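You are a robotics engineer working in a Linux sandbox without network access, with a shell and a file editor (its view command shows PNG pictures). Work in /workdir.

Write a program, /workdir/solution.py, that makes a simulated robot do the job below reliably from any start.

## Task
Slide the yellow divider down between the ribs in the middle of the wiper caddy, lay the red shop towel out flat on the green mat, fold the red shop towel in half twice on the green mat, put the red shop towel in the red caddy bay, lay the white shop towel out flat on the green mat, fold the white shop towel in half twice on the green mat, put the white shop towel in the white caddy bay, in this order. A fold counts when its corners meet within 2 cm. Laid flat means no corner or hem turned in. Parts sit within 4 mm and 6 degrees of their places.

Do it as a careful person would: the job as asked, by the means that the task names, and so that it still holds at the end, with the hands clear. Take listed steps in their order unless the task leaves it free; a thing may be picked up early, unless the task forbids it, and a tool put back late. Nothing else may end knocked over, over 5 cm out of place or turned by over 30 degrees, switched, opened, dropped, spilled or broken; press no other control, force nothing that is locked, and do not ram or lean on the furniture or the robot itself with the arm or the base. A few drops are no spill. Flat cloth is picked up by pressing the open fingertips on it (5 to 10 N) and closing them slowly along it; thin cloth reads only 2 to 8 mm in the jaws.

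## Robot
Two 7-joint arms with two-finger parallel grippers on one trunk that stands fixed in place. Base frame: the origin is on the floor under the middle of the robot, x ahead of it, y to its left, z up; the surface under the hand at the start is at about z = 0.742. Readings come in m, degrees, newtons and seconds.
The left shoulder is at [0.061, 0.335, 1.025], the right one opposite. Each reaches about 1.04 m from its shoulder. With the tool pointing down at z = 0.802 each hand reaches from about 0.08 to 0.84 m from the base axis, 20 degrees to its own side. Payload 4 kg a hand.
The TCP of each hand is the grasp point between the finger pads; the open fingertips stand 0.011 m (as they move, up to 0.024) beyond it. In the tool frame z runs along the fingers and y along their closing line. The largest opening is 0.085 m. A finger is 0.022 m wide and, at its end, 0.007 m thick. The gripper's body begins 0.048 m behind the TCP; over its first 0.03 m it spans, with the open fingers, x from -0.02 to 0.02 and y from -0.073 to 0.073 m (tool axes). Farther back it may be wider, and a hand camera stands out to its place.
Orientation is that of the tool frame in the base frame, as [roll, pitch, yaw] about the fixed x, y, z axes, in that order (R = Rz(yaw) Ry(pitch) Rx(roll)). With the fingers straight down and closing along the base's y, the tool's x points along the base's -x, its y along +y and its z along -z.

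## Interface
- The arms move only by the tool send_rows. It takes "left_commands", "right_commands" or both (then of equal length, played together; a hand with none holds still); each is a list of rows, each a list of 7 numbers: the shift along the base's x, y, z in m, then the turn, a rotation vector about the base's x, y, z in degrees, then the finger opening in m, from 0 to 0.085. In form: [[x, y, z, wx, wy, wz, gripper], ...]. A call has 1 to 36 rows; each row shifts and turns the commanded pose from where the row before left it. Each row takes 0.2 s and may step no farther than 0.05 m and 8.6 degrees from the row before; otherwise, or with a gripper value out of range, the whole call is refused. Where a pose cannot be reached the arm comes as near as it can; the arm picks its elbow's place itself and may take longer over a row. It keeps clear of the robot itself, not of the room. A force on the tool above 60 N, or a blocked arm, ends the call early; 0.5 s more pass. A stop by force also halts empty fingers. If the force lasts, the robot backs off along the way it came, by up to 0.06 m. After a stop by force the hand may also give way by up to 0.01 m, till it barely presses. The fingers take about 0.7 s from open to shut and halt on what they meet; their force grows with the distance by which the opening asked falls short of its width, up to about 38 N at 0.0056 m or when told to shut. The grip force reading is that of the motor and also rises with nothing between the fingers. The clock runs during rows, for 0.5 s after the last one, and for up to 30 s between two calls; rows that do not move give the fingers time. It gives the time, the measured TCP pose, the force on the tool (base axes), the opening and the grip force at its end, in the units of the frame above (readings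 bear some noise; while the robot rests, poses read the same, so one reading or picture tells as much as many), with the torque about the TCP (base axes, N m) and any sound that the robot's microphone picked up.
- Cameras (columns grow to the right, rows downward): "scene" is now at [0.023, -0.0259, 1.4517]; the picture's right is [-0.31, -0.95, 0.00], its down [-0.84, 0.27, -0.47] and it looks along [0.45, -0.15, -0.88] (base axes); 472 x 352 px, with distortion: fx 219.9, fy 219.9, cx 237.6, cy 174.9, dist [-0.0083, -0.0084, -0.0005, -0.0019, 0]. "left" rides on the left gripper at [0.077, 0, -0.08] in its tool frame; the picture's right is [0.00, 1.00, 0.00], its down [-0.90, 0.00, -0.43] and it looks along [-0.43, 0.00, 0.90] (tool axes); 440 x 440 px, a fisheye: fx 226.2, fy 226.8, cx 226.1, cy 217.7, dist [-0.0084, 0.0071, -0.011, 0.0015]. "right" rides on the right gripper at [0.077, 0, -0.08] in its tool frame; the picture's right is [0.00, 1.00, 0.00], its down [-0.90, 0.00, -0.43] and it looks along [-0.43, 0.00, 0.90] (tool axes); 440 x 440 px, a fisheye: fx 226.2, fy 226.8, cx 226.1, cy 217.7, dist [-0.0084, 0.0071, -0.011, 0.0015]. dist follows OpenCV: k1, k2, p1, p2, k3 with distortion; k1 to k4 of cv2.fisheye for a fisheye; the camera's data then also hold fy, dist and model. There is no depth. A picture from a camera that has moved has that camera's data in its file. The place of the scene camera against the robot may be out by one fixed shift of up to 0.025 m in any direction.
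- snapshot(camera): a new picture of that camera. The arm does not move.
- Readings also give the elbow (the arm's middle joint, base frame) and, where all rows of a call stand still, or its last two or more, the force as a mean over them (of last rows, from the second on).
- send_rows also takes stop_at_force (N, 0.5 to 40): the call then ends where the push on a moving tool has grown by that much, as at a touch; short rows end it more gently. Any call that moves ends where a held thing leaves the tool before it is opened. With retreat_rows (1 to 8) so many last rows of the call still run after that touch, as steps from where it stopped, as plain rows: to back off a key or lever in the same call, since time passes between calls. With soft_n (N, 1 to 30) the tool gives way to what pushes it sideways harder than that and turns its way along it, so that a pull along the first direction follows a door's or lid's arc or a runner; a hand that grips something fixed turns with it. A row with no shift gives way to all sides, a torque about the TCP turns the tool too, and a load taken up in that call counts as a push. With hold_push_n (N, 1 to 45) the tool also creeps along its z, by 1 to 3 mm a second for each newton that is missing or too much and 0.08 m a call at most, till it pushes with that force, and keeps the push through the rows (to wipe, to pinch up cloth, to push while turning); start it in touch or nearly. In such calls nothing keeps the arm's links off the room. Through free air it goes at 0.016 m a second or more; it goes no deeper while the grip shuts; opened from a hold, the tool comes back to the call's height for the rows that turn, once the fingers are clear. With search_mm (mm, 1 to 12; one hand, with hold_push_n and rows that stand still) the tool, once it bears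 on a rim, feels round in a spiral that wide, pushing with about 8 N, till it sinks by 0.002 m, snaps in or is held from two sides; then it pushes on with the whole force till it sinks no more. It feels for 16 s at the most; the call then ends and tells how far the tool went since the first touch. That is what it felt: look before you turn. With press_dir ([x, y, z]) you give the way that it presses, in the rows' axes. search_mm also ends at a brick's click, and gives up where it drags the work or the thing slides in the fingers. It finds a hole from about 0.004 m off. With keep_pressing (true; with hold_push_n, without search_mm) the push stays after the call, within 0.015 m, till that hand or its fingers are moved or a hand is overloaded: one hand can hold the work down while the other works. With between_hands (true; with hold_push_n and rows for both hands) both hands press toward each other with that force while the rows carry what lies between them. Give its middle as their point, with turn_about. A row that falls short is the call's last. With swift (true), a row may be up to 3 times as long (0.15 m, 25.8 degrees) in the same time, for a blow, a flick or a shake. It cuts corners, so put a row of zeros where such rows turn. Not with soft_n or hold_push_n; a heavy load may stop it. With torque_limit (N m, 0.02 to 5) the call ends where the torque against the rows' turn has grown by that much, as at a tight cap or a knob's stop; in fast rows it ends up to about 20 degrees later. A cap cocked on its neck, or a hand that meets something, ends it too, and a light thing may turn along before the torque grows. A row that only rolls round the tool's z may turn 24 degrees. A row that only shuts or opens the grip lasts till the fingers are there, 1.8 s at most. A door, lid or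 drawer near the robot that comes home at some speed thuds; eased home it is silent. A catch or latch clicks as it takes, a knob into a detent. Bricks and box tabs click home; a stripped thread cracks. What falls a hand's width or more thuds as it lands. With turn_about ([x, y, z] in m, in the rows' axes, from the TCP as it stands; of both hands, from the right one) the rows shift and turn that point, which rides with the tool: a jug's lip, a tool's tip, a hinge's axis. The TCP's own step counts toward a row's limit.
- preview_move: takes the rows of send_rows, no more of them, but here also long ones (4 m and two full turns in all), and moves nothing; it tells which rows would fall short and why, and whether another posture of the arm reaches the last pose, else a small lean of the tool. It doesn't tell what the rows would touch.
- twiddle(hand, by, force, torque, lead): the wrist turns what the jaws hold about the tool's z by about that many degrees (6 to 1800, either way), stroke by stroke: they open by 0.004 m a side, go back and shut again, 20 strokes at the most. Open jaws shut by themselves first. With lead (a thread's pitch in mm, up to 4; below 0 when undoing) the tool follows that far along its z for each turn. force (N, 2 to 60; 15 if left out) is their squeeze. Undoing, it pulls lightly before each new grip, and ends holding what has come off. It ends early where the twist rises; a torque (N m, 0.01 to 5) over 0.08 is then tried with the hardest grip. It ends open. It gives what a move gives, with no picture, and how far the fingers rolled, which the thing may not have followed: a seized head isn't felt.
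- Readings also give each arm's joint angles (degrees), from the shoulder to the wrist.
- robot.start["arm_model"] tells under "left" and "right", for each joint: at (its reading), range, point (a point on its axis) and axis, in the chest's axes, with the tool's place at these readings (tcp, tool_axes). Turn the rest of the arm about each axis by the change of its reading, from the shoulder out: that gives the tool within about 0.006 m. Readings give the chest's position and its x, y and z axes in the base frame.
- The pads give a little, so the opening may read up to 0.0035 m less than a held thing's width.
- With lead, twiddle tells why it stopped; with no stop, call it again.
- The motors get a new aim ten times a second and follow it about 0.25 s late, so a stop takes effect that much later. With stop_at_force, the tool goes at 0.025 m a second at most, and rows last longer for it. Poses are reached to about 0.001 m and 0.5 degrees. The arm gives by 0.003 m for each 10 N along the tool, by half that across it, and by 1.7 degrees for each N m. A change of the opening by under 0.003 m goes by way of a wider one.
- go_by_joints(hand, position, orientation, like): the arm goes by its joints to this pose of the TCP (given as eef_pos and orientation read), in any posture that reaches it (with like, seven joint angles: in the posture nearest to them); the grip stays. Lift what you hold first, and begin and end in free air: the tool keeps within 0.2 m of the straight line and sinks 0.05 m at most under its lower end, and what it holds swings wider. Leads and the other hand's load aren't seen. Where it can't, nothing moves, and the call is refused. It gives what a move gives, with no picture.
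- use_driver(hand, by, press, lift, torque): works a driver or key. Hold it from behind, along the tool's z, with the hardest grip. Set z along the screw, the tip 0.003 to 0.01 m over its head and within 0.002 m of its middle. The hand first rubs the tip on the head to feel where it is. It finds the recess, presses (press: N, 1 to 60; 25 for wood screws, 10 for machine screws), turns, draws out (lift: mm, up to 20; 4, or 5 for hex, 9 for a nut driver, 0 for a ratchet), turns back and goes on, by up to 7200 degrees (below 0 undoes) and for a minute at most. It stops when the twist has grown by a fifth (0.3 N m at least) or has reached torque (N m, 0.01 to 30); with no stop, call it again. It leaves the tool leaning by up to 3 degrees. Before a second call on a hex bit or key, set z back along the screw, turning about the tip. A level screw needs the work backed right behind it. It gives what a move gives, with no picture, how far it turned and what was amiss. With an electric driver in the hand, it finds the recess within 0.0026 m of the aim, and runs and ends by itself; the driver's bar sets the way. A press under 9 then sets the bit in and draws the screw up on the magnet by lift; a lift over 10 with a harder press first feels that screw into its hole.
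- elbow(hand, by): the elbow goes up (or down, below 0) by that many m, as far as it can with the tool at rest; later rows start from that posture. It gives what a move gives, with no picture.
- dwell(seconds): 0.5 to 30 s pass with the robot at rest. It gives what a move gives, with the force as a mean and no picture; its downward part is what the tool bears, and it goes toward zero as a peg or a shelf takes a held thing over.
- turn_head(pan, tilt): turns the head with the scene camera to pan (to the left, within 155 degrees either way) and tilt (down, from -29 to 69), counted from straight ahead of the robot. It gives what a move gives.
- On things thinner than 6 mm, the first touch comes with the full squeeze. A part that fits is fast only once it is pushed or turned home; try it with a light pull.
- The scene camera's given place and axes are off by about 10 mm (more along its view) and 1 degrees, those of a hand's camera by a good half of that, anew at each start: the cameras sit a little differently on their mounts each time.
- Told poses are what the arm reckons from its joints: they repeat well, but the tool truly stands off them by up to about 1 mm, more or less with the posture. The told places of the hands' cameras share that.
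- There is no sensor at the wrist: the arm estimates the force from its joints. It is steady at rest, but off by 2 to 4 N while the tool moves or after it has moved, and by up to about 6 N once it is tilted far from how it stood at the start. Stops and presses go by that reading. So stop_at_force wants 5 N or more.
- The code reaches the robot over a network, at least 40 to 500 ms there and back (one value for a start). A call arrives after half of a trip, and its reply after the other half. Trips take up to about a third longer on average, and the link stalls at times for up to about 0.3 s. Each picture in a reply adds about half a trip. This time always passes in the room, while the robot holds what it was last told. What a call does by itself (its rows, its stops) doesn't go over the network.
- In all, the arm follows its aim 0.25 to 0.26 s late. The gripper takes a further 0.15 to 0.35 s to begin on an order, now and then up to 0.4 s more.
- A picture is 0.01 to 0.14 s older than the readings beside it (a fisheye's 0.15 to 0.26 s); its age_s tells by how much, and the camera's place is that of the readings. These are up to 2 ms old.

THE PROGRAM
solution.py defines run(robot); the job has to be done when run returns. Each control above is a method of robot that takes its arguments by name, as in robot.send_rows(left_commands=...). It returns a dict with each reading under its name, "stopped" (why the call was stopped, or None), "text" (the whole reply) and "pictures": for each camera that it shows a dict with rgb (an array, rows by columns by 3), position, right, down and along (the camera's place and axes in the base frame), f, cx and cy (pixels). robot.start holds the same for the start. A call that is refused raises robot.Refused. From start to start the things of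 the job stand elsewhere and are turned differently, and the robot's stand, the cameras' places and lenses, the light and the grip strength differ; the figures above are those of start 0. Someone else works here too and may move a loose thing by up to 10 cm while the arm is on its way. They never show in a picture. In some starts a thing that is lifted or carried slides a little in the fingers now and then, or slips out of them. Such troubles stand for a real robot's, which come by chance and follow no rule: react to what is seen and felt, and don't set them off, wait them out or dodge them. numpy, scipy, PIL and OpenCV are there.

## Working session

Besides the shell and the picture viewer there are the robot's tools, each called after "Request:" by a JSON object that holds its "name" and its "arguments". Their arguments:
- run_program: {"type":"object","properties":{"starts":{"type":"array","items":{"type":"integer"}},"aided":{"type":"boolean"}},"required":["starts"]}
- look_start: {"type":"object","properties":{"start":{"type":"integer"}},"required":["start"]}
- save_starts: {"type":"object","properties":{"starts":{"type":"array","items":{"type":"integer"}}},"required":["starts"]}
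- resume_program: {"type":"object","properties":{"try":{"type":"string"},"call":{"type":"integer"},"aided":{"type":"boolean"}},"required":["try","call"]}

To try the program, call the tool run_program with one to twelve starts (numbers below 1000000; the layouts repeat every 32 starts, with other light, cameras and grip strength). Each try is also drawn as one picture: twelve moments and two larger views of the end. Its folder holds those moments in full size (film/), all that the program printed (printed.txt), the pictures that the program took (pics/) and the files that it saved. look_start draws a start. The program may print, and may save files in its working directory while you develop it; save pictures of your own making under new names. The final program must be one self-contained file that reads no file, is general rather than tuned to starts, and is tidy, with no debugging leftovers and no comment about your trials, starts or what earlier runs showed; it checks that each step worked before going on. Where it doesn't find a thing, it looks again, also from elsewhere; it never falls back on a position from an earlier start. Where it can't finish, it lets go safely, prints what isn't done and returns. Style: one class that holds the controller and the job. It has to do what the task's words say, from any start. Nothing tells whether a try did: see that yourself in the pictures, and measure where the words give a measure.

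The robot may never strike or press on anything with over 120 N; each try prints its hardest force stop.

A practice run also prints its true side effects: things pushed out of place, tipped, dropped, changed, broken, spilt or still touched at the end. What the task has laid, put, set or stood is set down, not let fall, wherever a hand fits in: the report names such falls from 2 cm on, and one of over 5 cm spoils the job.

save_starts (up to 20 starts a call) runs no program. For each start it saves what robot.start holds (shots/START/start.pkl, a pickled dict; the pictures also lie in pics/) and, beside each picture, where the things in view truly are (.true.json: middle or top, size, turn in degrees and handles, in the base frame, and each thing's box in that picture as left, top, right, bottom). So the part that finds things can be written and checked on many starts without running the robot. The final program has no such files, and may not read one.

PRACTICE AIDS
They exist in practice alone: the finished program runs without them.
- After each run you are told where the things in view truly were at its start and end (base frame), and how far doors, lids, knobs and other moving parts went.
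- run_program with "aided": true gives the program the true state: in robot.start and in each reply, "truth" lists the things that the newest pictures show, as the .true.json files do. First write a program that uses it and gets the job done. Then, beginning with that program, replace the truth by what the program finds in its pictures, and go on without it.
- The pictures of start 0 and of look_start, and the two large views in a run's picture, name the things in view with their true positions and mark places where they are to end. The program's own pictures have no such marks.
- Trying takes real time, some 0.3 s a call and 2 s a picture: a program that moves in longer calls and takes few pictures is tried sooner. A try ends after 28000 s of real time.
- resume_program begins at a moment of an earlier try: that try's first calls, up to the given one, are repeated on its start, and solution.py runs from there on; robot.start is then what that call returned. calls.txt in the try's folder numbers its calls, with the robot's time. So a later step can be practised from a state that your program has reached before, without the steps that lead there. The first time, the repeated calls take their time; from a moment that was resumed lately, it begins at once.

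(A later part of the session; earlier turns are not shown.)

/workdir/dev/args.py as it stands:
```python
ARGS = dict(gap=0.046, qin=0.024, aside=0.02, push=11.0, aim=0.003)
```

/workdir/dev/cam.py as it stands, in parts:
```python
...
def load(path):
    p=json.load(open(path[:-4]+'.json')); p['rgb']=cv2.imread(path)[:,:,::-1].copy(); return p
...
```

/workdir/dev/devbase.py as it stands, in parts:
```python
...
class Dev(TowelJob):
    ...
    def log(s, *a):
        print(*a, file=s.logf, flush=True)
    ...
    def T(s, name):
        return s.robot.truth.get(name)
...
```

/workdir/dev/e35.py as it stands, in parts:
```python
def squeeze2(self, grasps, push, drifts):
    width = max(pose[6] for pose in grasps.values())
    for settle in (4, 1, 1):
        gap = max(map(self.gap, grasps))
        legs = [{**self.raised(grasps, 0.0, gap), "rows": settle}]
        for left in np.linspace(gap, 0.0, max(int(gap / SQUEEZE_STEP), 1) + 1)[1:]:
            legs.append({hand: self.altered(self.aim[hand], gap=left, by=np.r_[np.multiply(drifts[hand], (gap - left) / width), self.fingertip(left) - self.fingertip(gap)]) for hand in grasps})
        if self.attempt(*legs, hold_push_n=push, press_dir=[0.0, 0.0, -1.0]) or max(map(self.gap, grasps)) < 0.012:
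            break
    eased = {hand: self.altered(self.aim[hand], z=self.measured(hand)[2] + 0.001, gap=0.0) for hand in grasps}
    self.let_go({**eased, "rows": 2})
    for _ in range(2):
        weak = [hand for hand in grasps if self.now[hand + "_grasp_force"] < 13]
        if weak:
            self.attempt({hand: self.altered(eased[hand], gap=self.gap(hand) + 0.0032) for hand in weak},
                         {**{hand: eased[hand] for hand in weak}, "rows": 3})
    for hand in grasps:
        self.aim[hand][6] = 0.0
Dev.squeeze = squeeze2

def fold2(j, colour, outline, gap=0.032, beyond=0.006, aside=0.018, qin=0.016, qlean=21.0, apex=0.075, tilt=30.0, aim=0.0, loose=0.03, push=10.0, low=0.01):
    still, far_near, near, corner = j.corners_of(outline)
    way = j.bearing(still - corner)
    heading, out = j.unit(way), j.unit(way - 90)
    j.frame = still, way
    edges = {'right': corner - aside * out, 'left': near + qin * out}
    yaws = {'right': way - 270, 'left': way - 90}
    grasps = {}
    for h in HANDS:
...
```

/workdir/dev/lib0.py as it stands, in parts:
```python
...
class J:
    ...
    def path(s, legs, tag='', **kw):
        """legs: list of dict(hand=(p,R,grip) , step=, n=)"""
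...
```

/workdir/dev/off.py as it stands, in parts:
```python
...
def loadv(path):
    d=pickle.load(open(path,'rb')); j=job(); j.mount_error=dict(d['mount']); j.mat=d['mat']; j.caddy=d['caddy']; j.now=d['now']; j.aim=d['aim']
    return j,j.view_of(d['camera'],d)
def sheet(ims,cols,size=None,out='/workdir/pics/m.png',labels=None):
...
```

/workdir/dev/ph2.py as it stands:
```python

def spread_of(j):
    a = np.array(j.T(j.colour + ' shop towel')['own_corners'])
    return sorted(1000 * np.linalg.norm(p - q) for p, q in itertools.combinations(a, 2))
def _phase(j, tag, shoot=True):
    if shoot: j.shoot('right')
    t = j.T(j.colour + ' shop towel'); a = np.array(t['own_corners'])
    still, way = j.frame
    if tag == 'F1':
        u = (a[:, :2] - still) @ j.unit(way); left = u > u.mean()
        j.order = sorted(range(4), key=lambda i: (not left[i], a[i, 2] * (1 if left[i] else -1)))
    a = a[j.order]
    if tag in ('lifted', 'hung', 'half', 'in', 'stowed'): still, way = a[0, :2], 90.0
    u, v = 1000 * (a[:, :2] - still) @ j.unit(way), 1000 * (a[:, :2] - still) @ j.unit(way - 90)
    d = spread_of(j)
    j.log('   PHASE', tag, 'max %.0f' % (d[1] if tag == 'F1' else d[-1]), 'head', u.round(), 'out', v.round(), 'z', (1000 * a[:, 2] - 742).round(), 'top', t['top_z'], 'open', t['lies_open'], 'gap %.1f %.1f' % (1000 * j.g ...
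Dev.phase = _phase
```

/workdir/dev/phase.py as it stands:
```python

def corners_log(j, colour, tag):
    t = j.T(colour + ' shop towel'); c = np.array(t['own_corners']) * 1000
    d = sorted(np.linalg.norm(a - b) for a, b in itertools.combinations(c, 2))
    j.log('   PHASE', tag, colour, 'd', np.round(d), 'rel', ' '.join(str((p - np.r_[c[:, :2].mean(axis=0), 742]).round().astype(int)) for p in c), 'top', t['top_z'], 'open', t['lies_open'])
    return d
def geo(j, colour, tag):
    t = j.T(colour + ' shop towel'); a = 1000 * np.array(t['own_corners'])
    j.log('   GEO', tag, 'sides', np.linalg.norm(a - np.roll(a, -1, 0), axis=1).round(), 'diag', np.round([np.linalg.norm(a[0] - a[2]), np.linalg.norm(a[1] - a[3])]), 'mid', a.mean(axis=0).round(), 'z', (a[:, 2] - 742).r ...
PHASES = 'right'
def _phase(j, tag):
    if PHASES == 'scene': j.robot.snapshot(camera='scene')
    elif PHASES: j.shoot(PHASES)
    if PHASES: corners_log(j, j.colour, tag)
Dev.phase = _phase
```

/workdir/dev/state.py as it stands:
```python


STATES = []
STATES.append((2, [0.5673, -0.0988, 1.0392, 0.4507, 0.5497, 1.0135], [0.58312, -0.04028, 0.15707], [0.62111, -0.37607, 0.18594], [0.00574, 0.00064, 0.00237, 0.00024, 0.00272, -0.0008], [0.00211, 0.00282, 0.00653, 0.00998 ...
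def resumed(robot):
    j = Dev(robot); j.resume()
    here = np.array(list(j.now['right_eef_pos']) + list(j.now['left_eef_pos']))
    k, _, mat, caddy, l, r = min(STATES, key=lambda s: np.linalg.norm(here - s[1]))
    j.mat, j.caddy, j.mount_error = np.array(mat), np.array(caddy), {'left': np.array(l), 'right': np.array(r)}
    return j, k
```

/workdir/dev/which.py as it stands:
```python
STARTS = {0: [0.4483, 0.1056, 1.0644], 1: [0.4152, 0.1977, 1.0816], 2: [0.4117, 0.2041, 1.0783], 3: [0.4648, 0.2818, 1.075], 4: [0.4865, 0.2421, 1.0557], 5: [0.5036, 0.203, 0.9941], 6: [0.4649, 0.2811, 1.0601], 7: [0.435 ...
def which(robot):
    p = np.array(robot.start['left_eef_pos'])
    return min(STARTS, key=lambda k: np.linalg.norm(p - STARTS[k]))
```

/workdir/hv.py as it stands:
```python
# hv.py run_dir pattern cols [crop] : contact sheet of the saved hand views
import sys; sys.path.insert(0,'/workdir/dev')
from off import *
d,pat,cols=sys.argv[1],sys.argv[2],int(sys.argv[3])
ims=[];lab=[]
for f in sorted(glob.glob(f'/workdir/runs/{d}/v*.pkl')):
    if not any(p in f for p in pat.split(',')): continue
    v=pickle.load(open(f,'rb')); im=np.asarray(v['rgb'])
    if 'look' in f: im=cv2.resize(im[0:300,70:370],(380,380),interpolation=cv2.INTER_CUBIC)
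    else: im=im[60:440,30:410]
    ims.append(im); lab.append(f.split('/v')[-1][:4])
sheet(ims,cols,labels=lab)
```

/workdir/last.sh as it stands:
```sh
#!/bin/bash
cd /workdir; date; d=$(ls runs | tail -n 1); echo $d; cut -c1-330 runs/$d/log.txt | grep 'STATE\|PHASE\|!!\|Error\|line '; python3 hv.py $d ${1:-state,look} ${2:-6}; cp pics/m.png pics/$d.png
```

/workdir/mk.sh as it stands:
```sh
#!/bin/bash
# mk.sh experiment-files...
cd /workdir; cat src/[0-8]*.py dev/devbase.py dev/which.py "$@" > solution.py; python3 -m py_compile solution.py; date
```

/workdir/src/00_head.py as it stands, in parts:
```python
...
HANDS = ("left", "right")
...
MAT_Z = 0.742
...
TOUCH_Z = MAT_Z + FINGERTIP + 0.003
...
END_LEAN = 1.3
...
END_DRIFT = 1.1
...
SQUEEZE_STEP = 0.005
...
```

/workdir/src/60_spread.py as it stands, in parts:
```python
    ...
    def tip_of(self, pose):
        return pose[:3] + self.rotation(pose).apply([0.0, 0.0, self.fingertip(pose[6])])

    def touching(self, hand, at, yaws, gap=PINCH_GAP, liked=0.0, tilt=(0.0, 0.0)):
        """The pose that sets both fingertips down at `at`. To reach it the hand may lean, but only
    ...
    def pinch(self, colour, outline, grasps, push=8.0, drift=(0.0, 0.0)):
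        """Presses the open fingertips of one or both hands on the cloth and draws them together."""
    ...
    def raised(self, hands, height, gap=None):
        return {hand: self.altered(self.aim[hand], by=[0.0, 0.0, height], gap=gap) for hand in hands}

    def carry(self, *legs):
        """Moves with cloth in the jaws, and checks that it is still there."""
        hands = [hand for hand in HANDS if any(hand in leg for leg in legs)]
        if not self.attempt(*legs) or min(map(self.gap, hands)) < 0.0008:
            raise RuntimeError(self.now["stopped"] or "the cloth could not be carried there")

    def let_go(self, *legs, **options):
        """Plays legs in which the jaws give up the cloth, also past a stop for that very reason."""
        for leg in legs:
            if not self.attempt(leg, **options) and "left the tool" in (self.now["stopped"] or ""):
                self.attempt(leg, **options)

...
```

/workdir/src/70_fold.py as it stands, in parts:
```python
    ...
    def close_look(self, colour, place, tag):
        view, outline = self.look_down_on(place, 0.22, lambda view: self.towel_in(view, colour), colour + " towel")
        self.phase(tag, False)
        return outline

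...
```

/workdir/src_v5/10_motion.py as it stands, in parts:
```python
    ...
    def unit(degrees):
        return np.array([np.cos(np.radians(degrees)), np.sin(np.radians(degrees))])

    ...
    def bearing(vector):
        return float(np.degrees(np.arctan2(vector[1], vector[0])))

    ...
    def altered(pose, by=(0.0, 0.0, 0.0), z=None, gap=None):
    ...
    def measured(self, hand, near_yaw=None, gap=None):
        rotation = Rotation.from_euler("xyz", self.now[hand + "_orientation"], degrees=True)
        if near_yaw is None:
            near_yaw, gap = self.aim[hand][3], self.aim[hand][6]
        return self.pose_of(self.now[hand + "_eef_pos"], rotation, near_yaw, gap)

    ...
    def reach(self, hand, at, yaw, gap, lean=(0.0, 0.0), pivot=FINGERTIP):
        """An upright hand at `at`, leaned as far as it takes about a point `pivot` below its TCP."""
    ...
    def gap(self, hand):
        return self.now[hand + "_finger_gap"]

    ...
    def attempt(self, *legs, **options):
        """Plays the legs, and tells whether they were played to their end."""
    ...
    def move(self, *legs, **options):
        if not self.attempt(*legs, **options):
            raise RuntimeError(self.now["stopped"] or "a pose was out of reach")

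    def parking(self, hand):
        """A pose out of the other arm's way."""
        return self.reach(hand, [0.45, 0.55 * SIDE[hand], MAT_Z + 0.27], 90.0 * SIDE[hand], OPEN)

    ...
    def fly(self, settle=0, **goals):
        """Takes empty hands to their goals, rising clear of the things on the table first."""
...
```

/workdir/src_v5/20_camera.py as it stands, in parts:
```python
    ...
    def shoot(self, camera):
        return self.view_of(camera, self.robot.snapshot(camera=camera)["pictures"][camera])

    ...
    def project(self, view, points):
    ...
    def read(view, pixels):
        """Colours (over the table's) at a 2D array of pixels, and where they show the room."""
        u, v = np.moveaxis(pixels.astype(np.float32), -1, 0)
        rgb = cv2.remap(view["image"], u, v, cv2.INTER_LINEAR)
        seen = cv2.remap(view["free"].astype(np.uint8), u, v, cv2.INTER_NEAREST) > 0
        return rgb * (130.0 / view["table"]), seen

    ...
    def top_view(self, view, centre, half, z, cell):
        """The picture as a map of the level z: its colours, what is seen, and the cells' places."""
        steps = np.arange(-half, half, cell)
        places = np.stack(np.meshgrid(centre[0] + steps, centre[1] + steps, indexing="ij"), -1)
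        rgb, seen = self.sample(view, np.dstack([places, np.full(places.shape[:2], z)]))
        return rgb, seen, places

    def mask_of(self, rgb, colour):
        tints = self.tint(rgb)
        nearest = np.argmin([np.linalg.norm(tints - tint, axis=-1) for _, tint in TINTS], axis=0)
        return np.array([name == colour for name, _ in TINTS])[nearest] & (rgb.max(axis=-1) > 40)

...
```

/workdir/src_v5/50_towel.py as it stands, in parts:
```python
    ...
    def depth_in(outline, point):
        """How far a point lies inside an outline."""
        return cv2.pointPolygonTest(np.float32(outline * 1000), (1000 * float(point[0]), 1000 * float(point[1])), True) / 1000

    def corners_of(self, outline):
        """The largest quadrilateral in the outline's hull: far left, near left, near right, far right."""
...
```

View /workdir/pics/m.png

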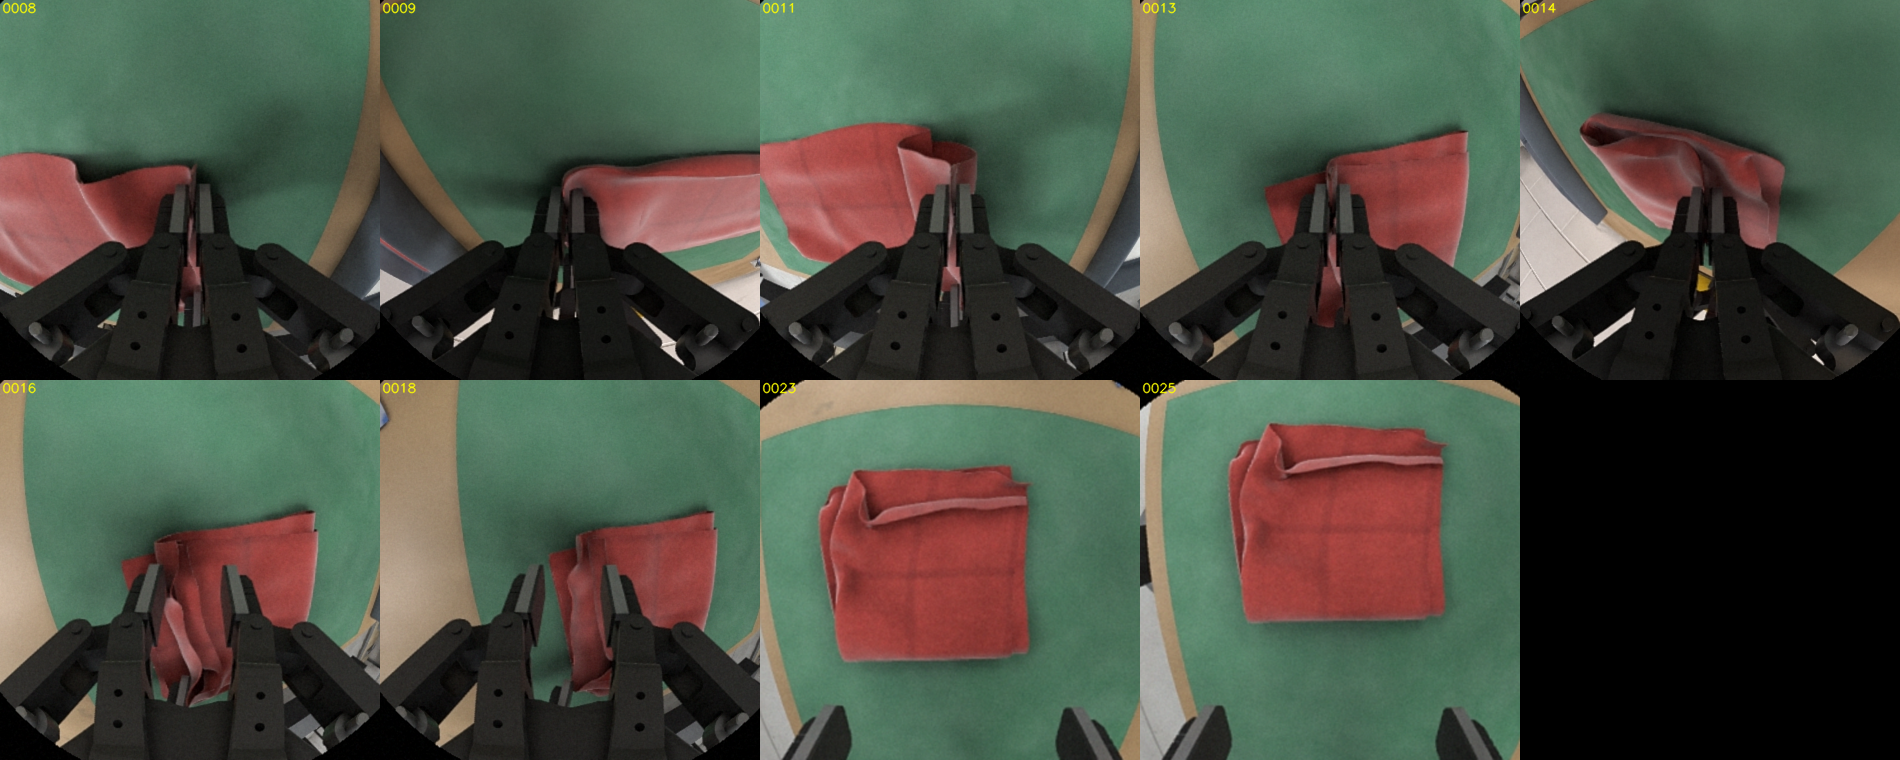

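```bash
cd /workdir; python3 - <<'EOF'
s=open('dev/e34.py').read()
a=s.index('def fold2'); b=s.index('def run')
new='''def corner_near(j, colour, corner, way):
    rgb, seen, places = j.top_view(j.shoot('right'), corner, 0.06, MAT_Z + 0.002, 0.001)
    cloth = cv2.morphologyEx((j.mask_of(rgb, colour) & seen).astype(np.uint8), cv2.MORPH_OPEN, np.ones((5, 5)))
    axes = np.array([j.unit(way), j.unit(way - 90)])
    points = places[cloth > 0] @ axes.T
    points = points[points.sum(axis=1) > points.sum(axis=1).max() - 0.025]
    return np.percentile(points, 97, axis=0) @ axes

def fold2(j, colour, outline, gap=0.046, beyond=0.006, aside=0.02, qin=0.026, qlean=21.0, apex=0.075, tilt=30.0, aim=0.0, loose=0.025, push=11.0, low=0.01, sweep=0.004, qsweep=0.012):
    still, far_near, near, corner = j.corners_of(outline)
    way = j.bearing(still - corner)
    heading, out = j.unit(way), j.unit(way - 90)
    j.frame = still, way
    edges = {'right': corner - aside * out, 'left': near + qin * out}
    yaws = {'right': way - 270, 'left': way - 90}
    grasps = {}
    for h in HANDS:
        edges[h] = edges[h] - j.depth_in(outline, edges[h]) * heading
        grasps[h] = j.touching(h, edges[h] + (gap / 2 - beyond) * heading, [yaws[h]], gap, liked=-qlean * (h == 'left'), tilt=-END_LEAN * heading)
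    j.pinch(colour, outline, grasps, push, {h: END_DRIFT * (gap / 2 - 0.003) * heading for h in HANDS})
    j.phase('pinched')
    start = {h: j.tip_of(j.aim[h])[:2] for h in HANDS}
    short = -aside * out + (aim + beyond - gap) * heading - start['right']
    def pose(share, height, t, g=0.0, farther=0.0, q=0.0):
        p = {}
        for h in HANDS:
            at = start[h] + share * (still + short) + farther * heading
            p[h] = j.reach(h, [*at, TOUCH_Z + height + (0.004 + q) * (h == 'left')], yaws[h], g, t * tilt * heading - qlean * out * (h == 'left'))
        return p
    j.carry({**pose(0.04, 0.025, 0), "step": 0.01}, {**pose(0.2, 0.7 * apex, 0), "step": 0.015}, {**pose(0.45, apex, 0.0), "step": 0.015}, {"rows": 2})
    still = corner_near(j, colour, still, way)
    j.frame = still, way
    j.phase('top', False)
    j.carry({**pose(0.62, 0.85 * apex, 0.5), "step": 0.015}, {**pose(0.85, 0.45 * apex, 0.9), "step": 0.015},
            {**pose(1.0, low, 1.0), "step": 0.01})
    j.phase('laid')
    j.let_go({**pose(1.0, low + 0.004, 1.0, loose), "rows": 4, "ramp": True})
    j.phase('opened')
    j.let_go({**pose(1.0, sweep, 0.0, loose, 0.008, qsweep - sweep), "step": 0.005}, {**pose(1.0, sweep, 0.0, loose, 0.03, qsweep - sweep), "step": 0.005})
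    j.phase('sliding'); j.shoot('left')
    j.let_go({**pose(1.0, sweep, 0.0, loose, 0.06, qsweep - sweep), "step": 0.005})
    j.phase('swept')
    j.let_go({**pose(1.0, 0.06, 0.0, loose, 0.07), "step": 0.015})
    j.move(j.raised(HANDS, 0.06)); j.fly(left=j.parking('left'))
    return j.close_look(colour, still - 0.07 * (heading + out), 'F2')

'''
open('dev/e35.py','w').write(s[:a]+new+s[b:])
EOF
echo "ARGS = dict()" > dev/args.py; ./mk.sh dev/state.py dev/phase.py dev/ph2.py dev/e35.py dev/args.py
```

```text
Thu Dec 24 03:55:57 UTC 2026
```

Request:
{"name": "resume_program", "arguments": {"try": "042_start2", "call": 113, "aided": true}}

```text
start 2: the program ran to its end; ended at 326 s after 25 calls; force stops 0; side effects: none; picture: runs/056_start2/film.png
truly, at the start (base frame, m): yellow divider middle [0.848, -0.038, 0.774], turned -89.0 degrees; red shop towel middle [0.525, 0.362, 0.754], its own corners [[0.45, 0.425, 0.747], [0.475, 0.34, 0.766], [0.622, 0.301, 0.741], [0.58, 0.447, 0.741]], 27% lying open; green mat top [0.583, -0.04, 0.742], turned -90.0 degrees; red caddy bay top [0.72, -0.375, 0.744], turned -90.0 degrees; white shop towel middle [0.758, 0.326, 0.751], its own corners [[0.697, 0.214, 0.742], [0.844, 0.247, 0.741], [0.828, 0.402, 0.74], [0.708, 0.394, 0.759]], 33% lying open; white caddy bay top [0.52, -0.375, 0.744], turned -90.0 degrees; wiper caddy middle [0.62, -0.375, 0.762], turned -90.0 degrees
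truly, at the end (base frame, m): yellow divider middle [0.848, -0.038, 0.774], turned -89.0 degrees; red shop towel middle [0.544, 0.046, 0.749], its own corners [[0.606, 0.122, 0.743], [0.608, 0.104, 0.758], [0.61, 0.114, 0.753], [0.61, 0.125, 0.744]], 24% lying open; green mat top [0.583, -0.04, 0.742], turned -90.0 degrees; red caddy bay top [0.72, -0.375, 0.744], turned -90.0 degrees; white shop towel middle [0.758, 0.326, 0.751], its own corners [[0.701, 0.207, 0.741], [0.844, 0.247, 0.741], [0.828, 0.402, 0.74], [0.707, 0.394, 0.76]], 34% lying open; white caddy bay top [0.52, -0.375, 0.744], turned -90.0 degrees; divider rest middle [0.848, -0.038, 0.751], turned -89.0 degrees; wiper caddy middle [0.62, -0.375, 0.762], turned -90.0 degrees
```

```bash
cd /workdir; ./last.sh phase,fold2,look,corner_near 4
```

```text
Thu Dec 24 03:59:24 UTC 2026
056_start2
   PHASE F1 max 4 head [   5.    4. -294. -293.] out [-3.  1. -0.  1.] z [1. 1. 1. 1.] top 0.758 open 0.51 gap 84.8 84.8
   PHASE pinched max 259 head [  -1.   -3. -259. -260.] out [-12.  -7.  -5.   2.] z [1. 1. 1. 4.] top 0.769 open 0.45 gap 2.3 2.3
   PHASE top max 176 head [   3.    2. -156. -157.] out [-5. -0.  1.  8.] z [ 1.  1. 71. 74.] top 0.838 open 0.33 gap 2.3 2.3
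   PHASE laid max 51 head [  5.   9. -41. -41.] out [-5. -2. -6.  1.] z [ 1.  2.  9. 12.] top 0.778 open 0.25 gap 2.3 2.3
   PHASE opened max 59 head [ 10.  13. -44. -37.] out [ -5.  -3. -12.  -3.] z [ 1.  2. 16. 28.] top 0.777 open 0.27 gap 25.2 25.2
   PHASE sliding max 35 head [ 10.  14. -19. -11.] out [-4. -1. -5. -3.] z [ 1.  2. 12. 15.] top 0.776 open 0.27 gap 25.2 25.2
   PHASE swept max 17 head [16. 19.  3.  9.] out [-5. -1. -2. -1.] z [1. 2. 8. 6.] top 0.781 open 0.24 gap 25.2 25.2
   PHASE F2 max 25 head [16. 19. -2.  8.] out [-5. -1. -3. -1.] z [ 1.  2. 16. 11.] top 0.78 open 0.24 gap 85.1 85.1
```

View /workdir/pics/m.png

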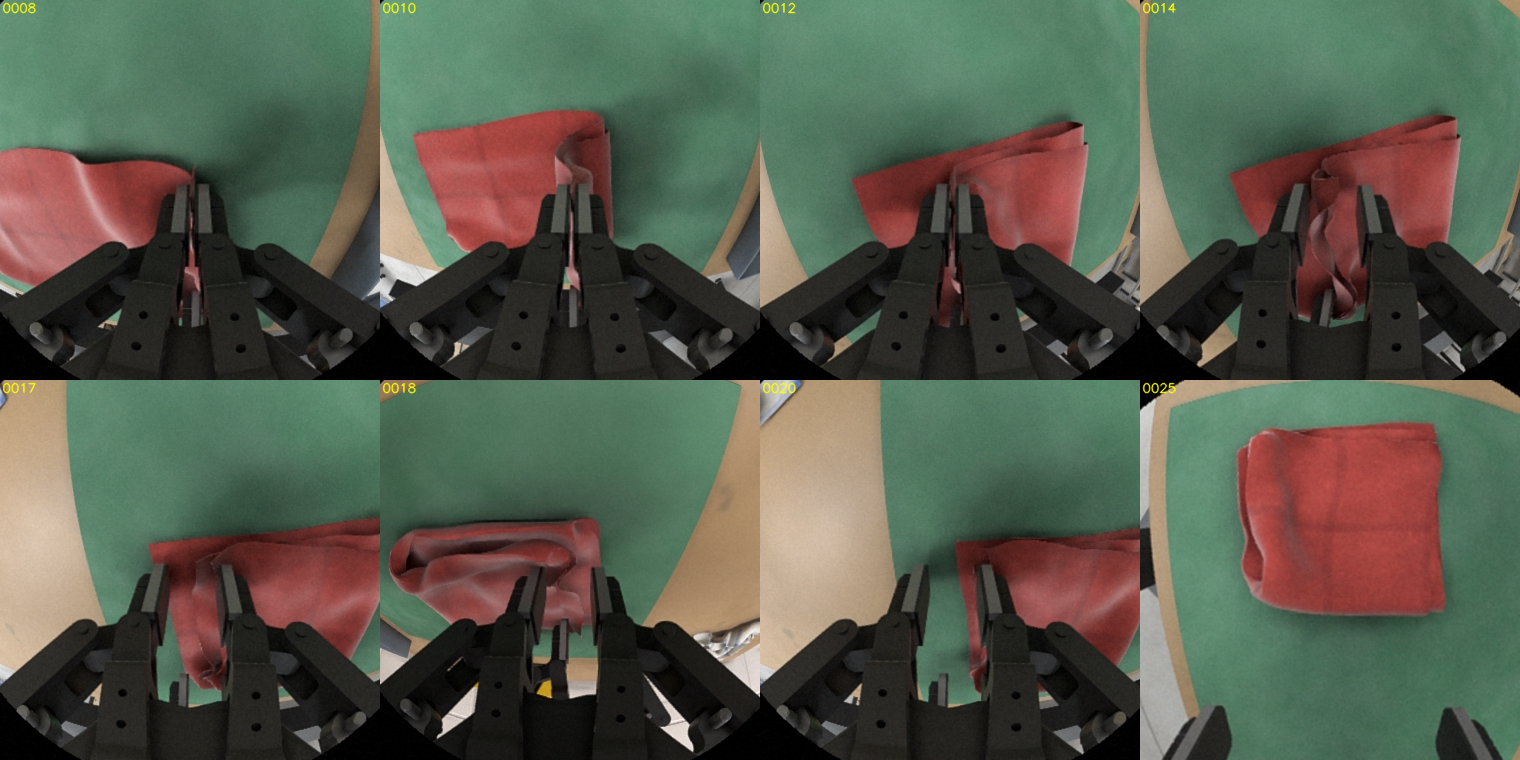

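```bash
cd /workdir; cat dev/off.py; cat > dev/zz.py <<'EOF'
import sys; sys.path.insert(0,'/workdir/dev')
from off import *
d,pat=sys.argv[1],sys.argv[2]; half=int(sys.argv[3]) if len(sys.argv)>3 else 45
ims=[];lab=[]
for f in sorted(glob.glob(f'/workdir/runs/{d}/v*.pkl')):
    if not any(p in f for p in pat.split(',')): continue
    j,v=loadv(f)[:2]
    t=min((t for n,t in v['truth'].items() if 'towel' in n), key=lambda t:t['lies_open'] if t['middle'][1]<0.2 else 9)
    c=np.array(t['own_corners']); px=j.project(v,c)
    m=np.round(px.mean(axis=0)).astype(int); im=np.asarray(v['rgb']).astype(np.float32)
    im=np.pad(im,((half,half),(half,half),(0,0)))[m[1]:m[1]+2*half,m[0]:m[0]+2*half]
    k=480/(2*half); im=np.clip(cv2.resize(im,(480,480),interpolation=cv2.INTER_CUBIC)*1.35,0,255).astype(np.uint8)
    for p in px: cv2.circle(im,tuple(np.round((p-m+half+0.5)*k).astype(int).tolist()),3,(255,255,0),1)
    ims.append(im); lab.append(f.split('/v')[-1][:4])
sheet(ims,min(4,len(ims)),labels=lab)
EOF
python3 dev/zz.py 056_start2 opened,sliding,swept,look 55
```

```text
"""Offline access to the job class."""
import glob, pickle, sys, numpy as np, cv2
np.set_printoptions(precision=4, suppress=True, linewidth=200)
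ns={}
exec(compile(''.join(open(f).read() for f in sorted(glob.glob('/workdir/src/[0-8]*.py'))),'src','exec'),ns)
globals().update({k:v for k,v in ns.items() if not k.startswith('__')})
class R: pass
def job(start=0):
    r=R(); r.start=pickle.load(open(f'/workdir/shots/{start}/start.pkl','rb')); return TowelJob(r)
def loadv(path):
    d=pickle.load(open(path,'rb')); j=job(); j.mount_error=dict(d['mount']); j.mat=d['mat']; j.caddy=d['caddy']; j.now=d['now']; j.aim=d['aim']
    return j,j.view_of(d['camera'],d)
def sheet(ims,cols,size=None,out='/workdir/pics/m.png',labels=None):
    ims=[np.clip(i,0,255).astype(np.uint8) for i in ims]
    if size: ims=[cv2.resize(i,(size,int(size*i.shape[0]/i.shape[1])),interpolation=cv2.INTER_AREA if i.shape[1]>size else cv2.INTER_CUBIC) for i in ims]
    h=max(i.shape[0] for i in ims); w=max(i.shape[1] for i in ims)
    W=np.zeros((h*((len(ims)+cols-1)//cols),w*cols,3),np.uint8)
    for k,i in enumerate(ims):
        i=np.ascontiguousarray(i)
        if labels: cv2.putText(i,str(labels[k]),(2,12),0,0.42,(255,255,0),1,cv2.LINE_AA)
        W[h*(k//cols):h*(k//cols)+i.shape[0],w*(k%cols):w*(k%cols)+i.shape[1]]=i
    cv2.imwrite(out,W[:,:,::-1])Traceback (most recent call last):
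  File "/workdir/dev/zz.py", line 8, in <module>
    t=min((t for n,t in v['truth'].items() if 'towel' in n), key=lambda t:t['lies_open'] if t['middle'][1]<0.2 else 9)
  File "/workdir/dev/zz.py", line 8, in <lambda>
    t=min((t for n,t in v['truth'].items() if 'towel' in n), key=lambda t:t['lies_open'] if t['middle'][1]<0.2 else 9)
                                                                                            ~^^^^^^^^^^
KeyError: 'middle'
```

View /workdir/pics/m.png

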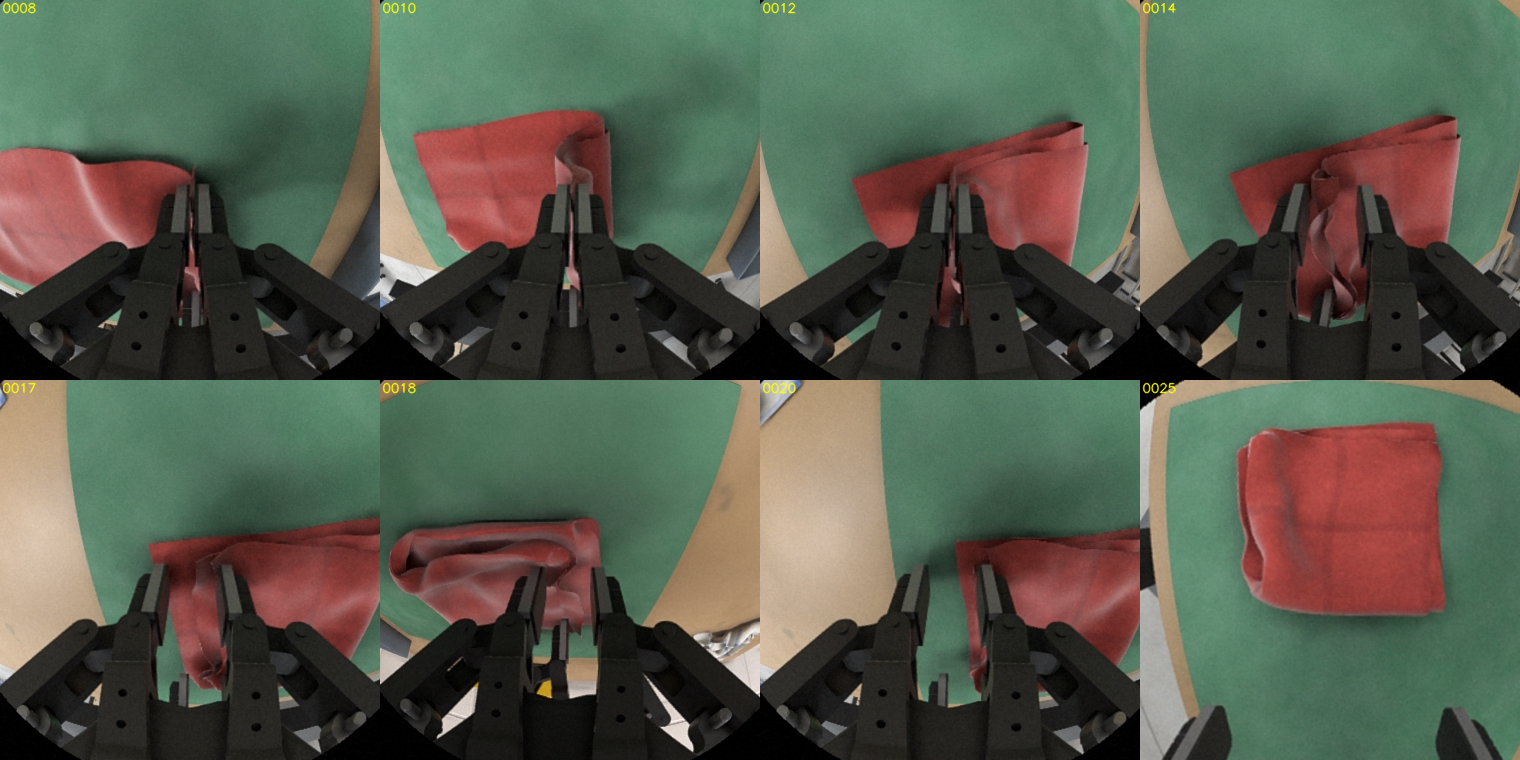

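```bash
cd /workdir; sed -i "s/key=lambda t:t\['lies_open'\] if t\['middle'\]\[1\]<0.2 else 9)/key=lambda t:np.linalg.norm(np.mean(t['own_corners'],axis=0)[:2]-v['position'][:2]))/" dev/zz.py; python3 dev/zz.py 056_start2 opened,sliding,swept,look 55; python3 -c "
import pickle,glob
v=pickle.load(open(sorted(glob.glob('runs/056_start2/v*.pkl'))[-1],'rb')); print(v['truth']['red shop towel'])"
```

```text
{'name': 'red shop towel', 'centre': [0.544, 0.046, 0.749], 'corners': [[0.474, 0.109, 0.743], [0.477, -0.009, 0.754], [0.623, -0.024, 0.744], [0.61, 0.125, 0.744]], 'top_z': 0.78, 'own_corners': [[0.606, 0.122, 0.743], [0.608, 0.104, 0.758], [0.61, 0.114, 0.753], [0.61, 0.125, 0.744]], 'lies_open': 0.24}
```

View /workdir/pics/m.png

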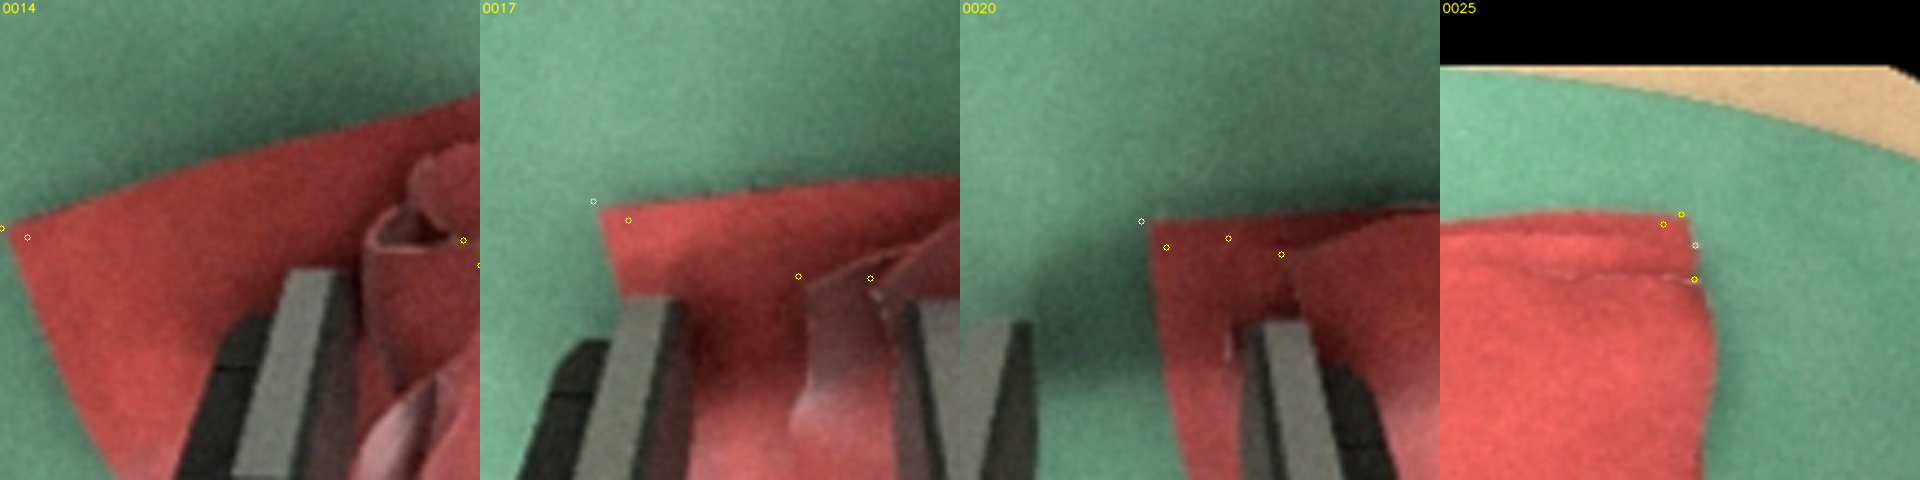

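```bash
cd /workdir; tail -n 3 runs/056_start2/calls.txt | cut -c1-200; wc -l runs/056_start2/calls.txt; cat > dev/e36.py <<'EOF'
def run(robot):
    j, k = resumed(robot)
    j.colour = colour = 'red'
    try:
        def st(tag):
            j.shoot('right'); corners_log(j, colour, tag)
            return np.array(j.T('red shop towel')['own_corners'])
        a = st('start')
        j.robot.dwell(seconds=8); a = st('waited')
        for back, push, rows in ((0.012, 8, 3), (0.022, 15, 12), (0.004, 8, 3)):
            at = a[:, :2].max(axis=0) - [0.012, back]
            pose = j.reach('right', [*at, TOUCH_Z + 0.002], -180, 0.0)
            j.fly(right=j.altered(pose, by=[0, -0.02, 0.03])) if back == 0.012 else j.move({'right': j.altered(pose, by=[0, -0.02, 0.03])})
            j.move({'right': pose, 'step': 0.008})
            j.attempt({'right': pose, 'rows': rows}, hold_push_n=push)
            st('pressed')
            j.move({**j.raised(['right'], 0.03), 'step': 0.01})
            a = st('lifted')
    except Exception:
        j.log(traceback.format_exc())
EOF
./mk.sh dev/state.py dev/phase.py dev/e36.py
```

```text
136 322.6 s send_rows
137 325.8 s send_rows
138 325.9 s snapshot
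138 runs/056_start2/calls.txt
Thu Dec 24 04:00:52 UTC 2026
```

Request:
{"name": "resume_program", "arguments": {"try": "056_start2", "call": 138, "aided": true}}

```text
start 2: the program ran to its end; ended at 355 s after 21 calls; force stops 0; side effects: none; picture: runs/057_start2/film.png
truly, at the start (base frame, m): yellow divider middle [0.848, -0.038, 0.774], turned -89.0 degrees; red shop towel middle [0.525, 0.362, 0.754], its own corners [[0.45, 0.425, 0.747], [0.475, 0.34, 0.766], [0.622, 0.301, 0.741], [0.58, 0.447, 0.741]], 27% lying open; green mat top [0.583, -0.04, 0.742], turned -90.0 degrees; red caddy bay top [0.72, -0.375, 0.744], turned -90.0 degrees; white shop towel middle [0.758, 0.326, 0.751], its own corners [[0.697, 0.214, 0.742], [0.844, 0.247, 0.741], [0.828, 0.402, 0.74], [0.708, 0.394, 0.759]], 33% lying open; white caddy bay top [0.52, -0.375, 0.744], turned -90.0 degrees; wiper caddy middle [0.62, -0.375, 0.762], turned -90.0 degrees
truly, at the end (base frame, m): yellow divider middle [0.848, -0.038, 0.774], turned -89.0 degrees; red shop towel middle [0.545, 0.047, 0.749], its own corners [[0.607, 0.122, 0.743], [0.611, 0.105, 0.757], [0.611, 0.116, 0.749], [0.611, 0.125, 0.744]], 24% lying open; green mat top [0.583, -0.04, 0.742], turned -90.0 degrees; red caddy bay top [0.72, -0.375, 0.744], turned -90.0 degrees; white shop towel middle [0.758, 0.326, 0.751], its own corners [[0.701, 0.207, 0.741], [0.844, 0.247, 0.741], [0.828, 0.402, 0.74], [0.707, 0.394, 0.76]], 34% lying open; divider rest middle [0.848, -0.038, 0.751], turned -89.0 degrees
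```

```bash
cd /workdir; d=$(ls runs | tail -n 1); grep 'PHASE\|!!\|Error' runs/$d/log.txt | cut -c1-200
```

```text
   PHASE start red d [ 5. 11. 13. 14. 24. 25.] rel [-2  6  1] [  0 -12  16] [ 2 -2 11] [2 9 2] top 0.78 open 0.24
   PHASE waited red d [ 5. 11. 13. 14. 24. 25.] rel [-2  6  1] [  0 -12  16] [ 2 -2 11] [2 9 2] top 0.78 open 0.24
   PHASE pressed red d [ 5.  6.  7.  9. 13. 15.] rel [-3  4  0] [ 2 -8  1] [ 1 -2  1] [1 7 1] top 0.78 open 0.24
   PHASE lifted red d [ 5. 11. 12. 12. 22. 24.] rel [-3  5  1] [  0 -12  15] [ 1 -2  8] [1 8 2] top 0.78 open 0.24
   PHASE pressed red d [ 6.  6.  6.  9. 12. 15.] rel [-3  3  0] [ 2 -7  5] [ 1 -2  1] [1 7 1] top 0.78 open 0.24
   PHASE lifted red d [ 5. 11. 12. 15. 25. 25.] rel [-3  4  1] [ 1 -8 22] [ 1 -3  8] [1 7 2] top 0.78 open 0.24
   PHASE pressed red d [ 5.  7.  8. 18. 22. 24.] rel [-3  4  0] [  1 -12  15] [2 0 1] [1 8 1] top 0.78 open 0.24
   PHASE lifted red d [ 5.  9. 10. 14. 22. 24.] rel [-3  5  1] [  1 -12  15] [ 1 -1  7] [1 8 2] top 0.78 open 0.24
```

```bash
cd /workdir; python3 - <<'EOF'
s=open('dev/e35.py').read()
s=s.replace("for left in np.linspace(gap, 0.0, max(int(gap / SQUEEZE_STEP), 1) + 1)[1:]:","for left in np.linspace(gap, HOLD, max(int(gap / SQUEEZE_STEP), 1) + 1)[1:]:")
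s=s.replace("z=self.measured(hand)[2] + 0.001, gap=0.0)","z=self.measured(hand)[2] + 0.001, gap=HOLD)")
s=s.replace("""if self.now[hand + "_grasp_force"] < 13]""","""if self.now[hand + "_grasp_force"] < 13 and (not HOLD or self.gap(hand) > HOLD + 0.002)]""")
s=s.replace("self.aim[hand][6] = 0.0","self.aim[hand][6] = HOLD")
s=s.replace("def pose(share, height, t, g=0.0,","def pose(share, height, t, g=HOLD,")
s=s.replace("{**pose(1.0, low, 1.0), \"step\": 0.01})","{**pose(1.0, low, 1.0, q=0.008), \"step\": 0.01})").replace("pose(1.0, low + 0.004, 1.0, loose)","pose(1.0, low + 0.006, 1.0, loose, q=0.008)")
s=s.replace("qsweep=0.012","qsweep=0.016")
s="HOLD = 0.0\n"+s
open('dev/e35.py','w').write(s)
EOF
echo "ARGS = dict(aim=0.006); HOLD = 0.0035" > dev/args.py; ./mk.sh dev/state.py dev/phase.py dev/ph2.py dev/e35.py dev/args.py
```

```text
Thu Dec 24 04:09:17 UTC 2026
```

Request:
{"name": "resume_program", "arguments": {"try": "042_start2", "call": 113, "aided": true}}

```text
start 2: the program ran to its end; ended at 324 s after 24 calls; force stops 0; side effects: none; picture: runs/058_start2/film.png
truly, at the start (base frame, m): yellow divider middle [0.848, -0.038, 0.774], turned -89.0 degrees; red shop towel middle [0.525, 0.362, 0.754], its own corners [[0.45, 0.425, 0.747], [0.475, 0.34, 0.766], [0.622, 0.301, 0.741], [0.58, 0.447, 0.741]], 27% lying open; green mat top [0.583, -0.04, 0.742], turned -90.0 degrees; red caddy bay top [0.72, -0.375, 0.744], turned -90.0 degrees; white shop towel middle [0.758, 0.326, 0.751], its own corners [[0.697, 0.214, 0.742], [0.844, 0.247, 0.741], [0.828, 0.402, 0.74], [0.708, 0.394, 0.759]], 33% lying open; white caddy bay top [0.52, -0.375, 0.744], turned -90.0 degrees; wiper caddy middle [0.62, -0.375, 0.762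], turned -90.0 degrees
truly, at the end (base frame, m): yellow divider middle [0.848, -0.038, 0.774], turned -89.0 degrees; red shop towel middle [0.547, 0.048, 0.748], its own corners [[0.609, 0.112, 0.743], [0.613, 0.117, 0.759], [0.618, 0.124, 0.75], [0.612, 0.113, 0.744]], 27% lying open; green mat top [0.583, -0.04, 0.742], turned -90.0 degrees; red caddy bay top [0.72, -0.375, 0.744], turned -90.0 degrees; white shop towel middle [0.758, 0.326, 0.751], its own corners [[0.701, 0.207, 0.741], [0.844, 0.247, 0.741], [0.828, 0.402, 0.74], [0.707, 0.394, 0.76]], 34% lying open; white caddy bay top [0.52, -0.375, 0.744], turned -90.0 degrees; divider rest middle [0.848, -0.038, 0.751], turned -89.0 degrees; wiper caddy middle [0.62, -0.375, 0.762], turned -90.0 degrees
```

```bash
cd /workdir; ./last.sh phase,fold2,look,corner_near 4; d=$(ls runs | tail -n 1); grep squeeze runs/$d/log.txt | cut -c1-260
```

```text
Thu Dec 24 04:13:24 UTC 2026
058_start2
   PHASE F1 max 4 head [   5.    4. -294. -293.] out [-3.  1. -0.  1.] z [1. 1. 1. 1.] top 0.758 open 0.51 gap 84.8 84.8
   PHASE pinched max 261 head [  -0.   -1. -260. -261.] out [-9. -5. -6.  3.] z [1. 1. 1. 3.] top 0.769 open 0.46 gap 9.2 2.9
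   PHASE top max 175 head [   3.    2. -154. -156.] out [-4. -0. -2.  6.] z [ 1.  1. 71. 73.] top 0.835 open 0.31 gap 9.2 2.9
   PHASE laid max 42 head [  3.   4. -35. -35.] out [-4. -1. -6.  2.] z [ 1.  2. 14. 17.] top 0.786 open 0.24 gap 8.8 2.9
   PHASE opened max 47 head [  5.   6. -36. -31.] out [ -5.  -2. -17.  -2.] z [ 1.  2. 16. 31.] top 0.789 open 0.24 gap 24.8 25.6
   PHASE sliding max 26 head [  5.   6. -16.   4.] out [ -5.  -1. -11.   2.] z [ 1.  2. 11. 12.] top 0.776 open 0.25 gap 24.8 25.6
   PHASE swept max 16 head [ 5.  6. 12. 18.] out [-4. -1. -2.  5.] z [ 1.  2. 15.  5.] top 0.766 open 0.26 gap 24.8 25.6
   PHASE F2 max 17 head [ 5.  6. 10. 17.] out [-4. -1. -0.  5.] z [ 1.  2. 17.  8.] top 0.765 open 0.27 gap 85.1 85.1
[5] t=300.5 squeeze2<pinch | l13 [0.5047, -0.1603, 0.7707] F=[0.3, -5.6, 9.6] gap=9.2 g=32.8 j7=99 | r13 [0.5999, -0.1515, 0.7677] F=[-2.4, -2.9, 9.9] gap=2.9 g=20.0 j7=-1
[6] t=301.4 let_go<squeeze2 | l2 [0.5043, -0.1588, 0.7704] F=[1.7, -4.9, 6.4] gap=9.2 g=33.7 j7=99 | r2 [0.5993, -0.15, 0.7678] F=[-0.5, -2.5, 4.8] gap=2.9 g=18.3 j7=-1
```

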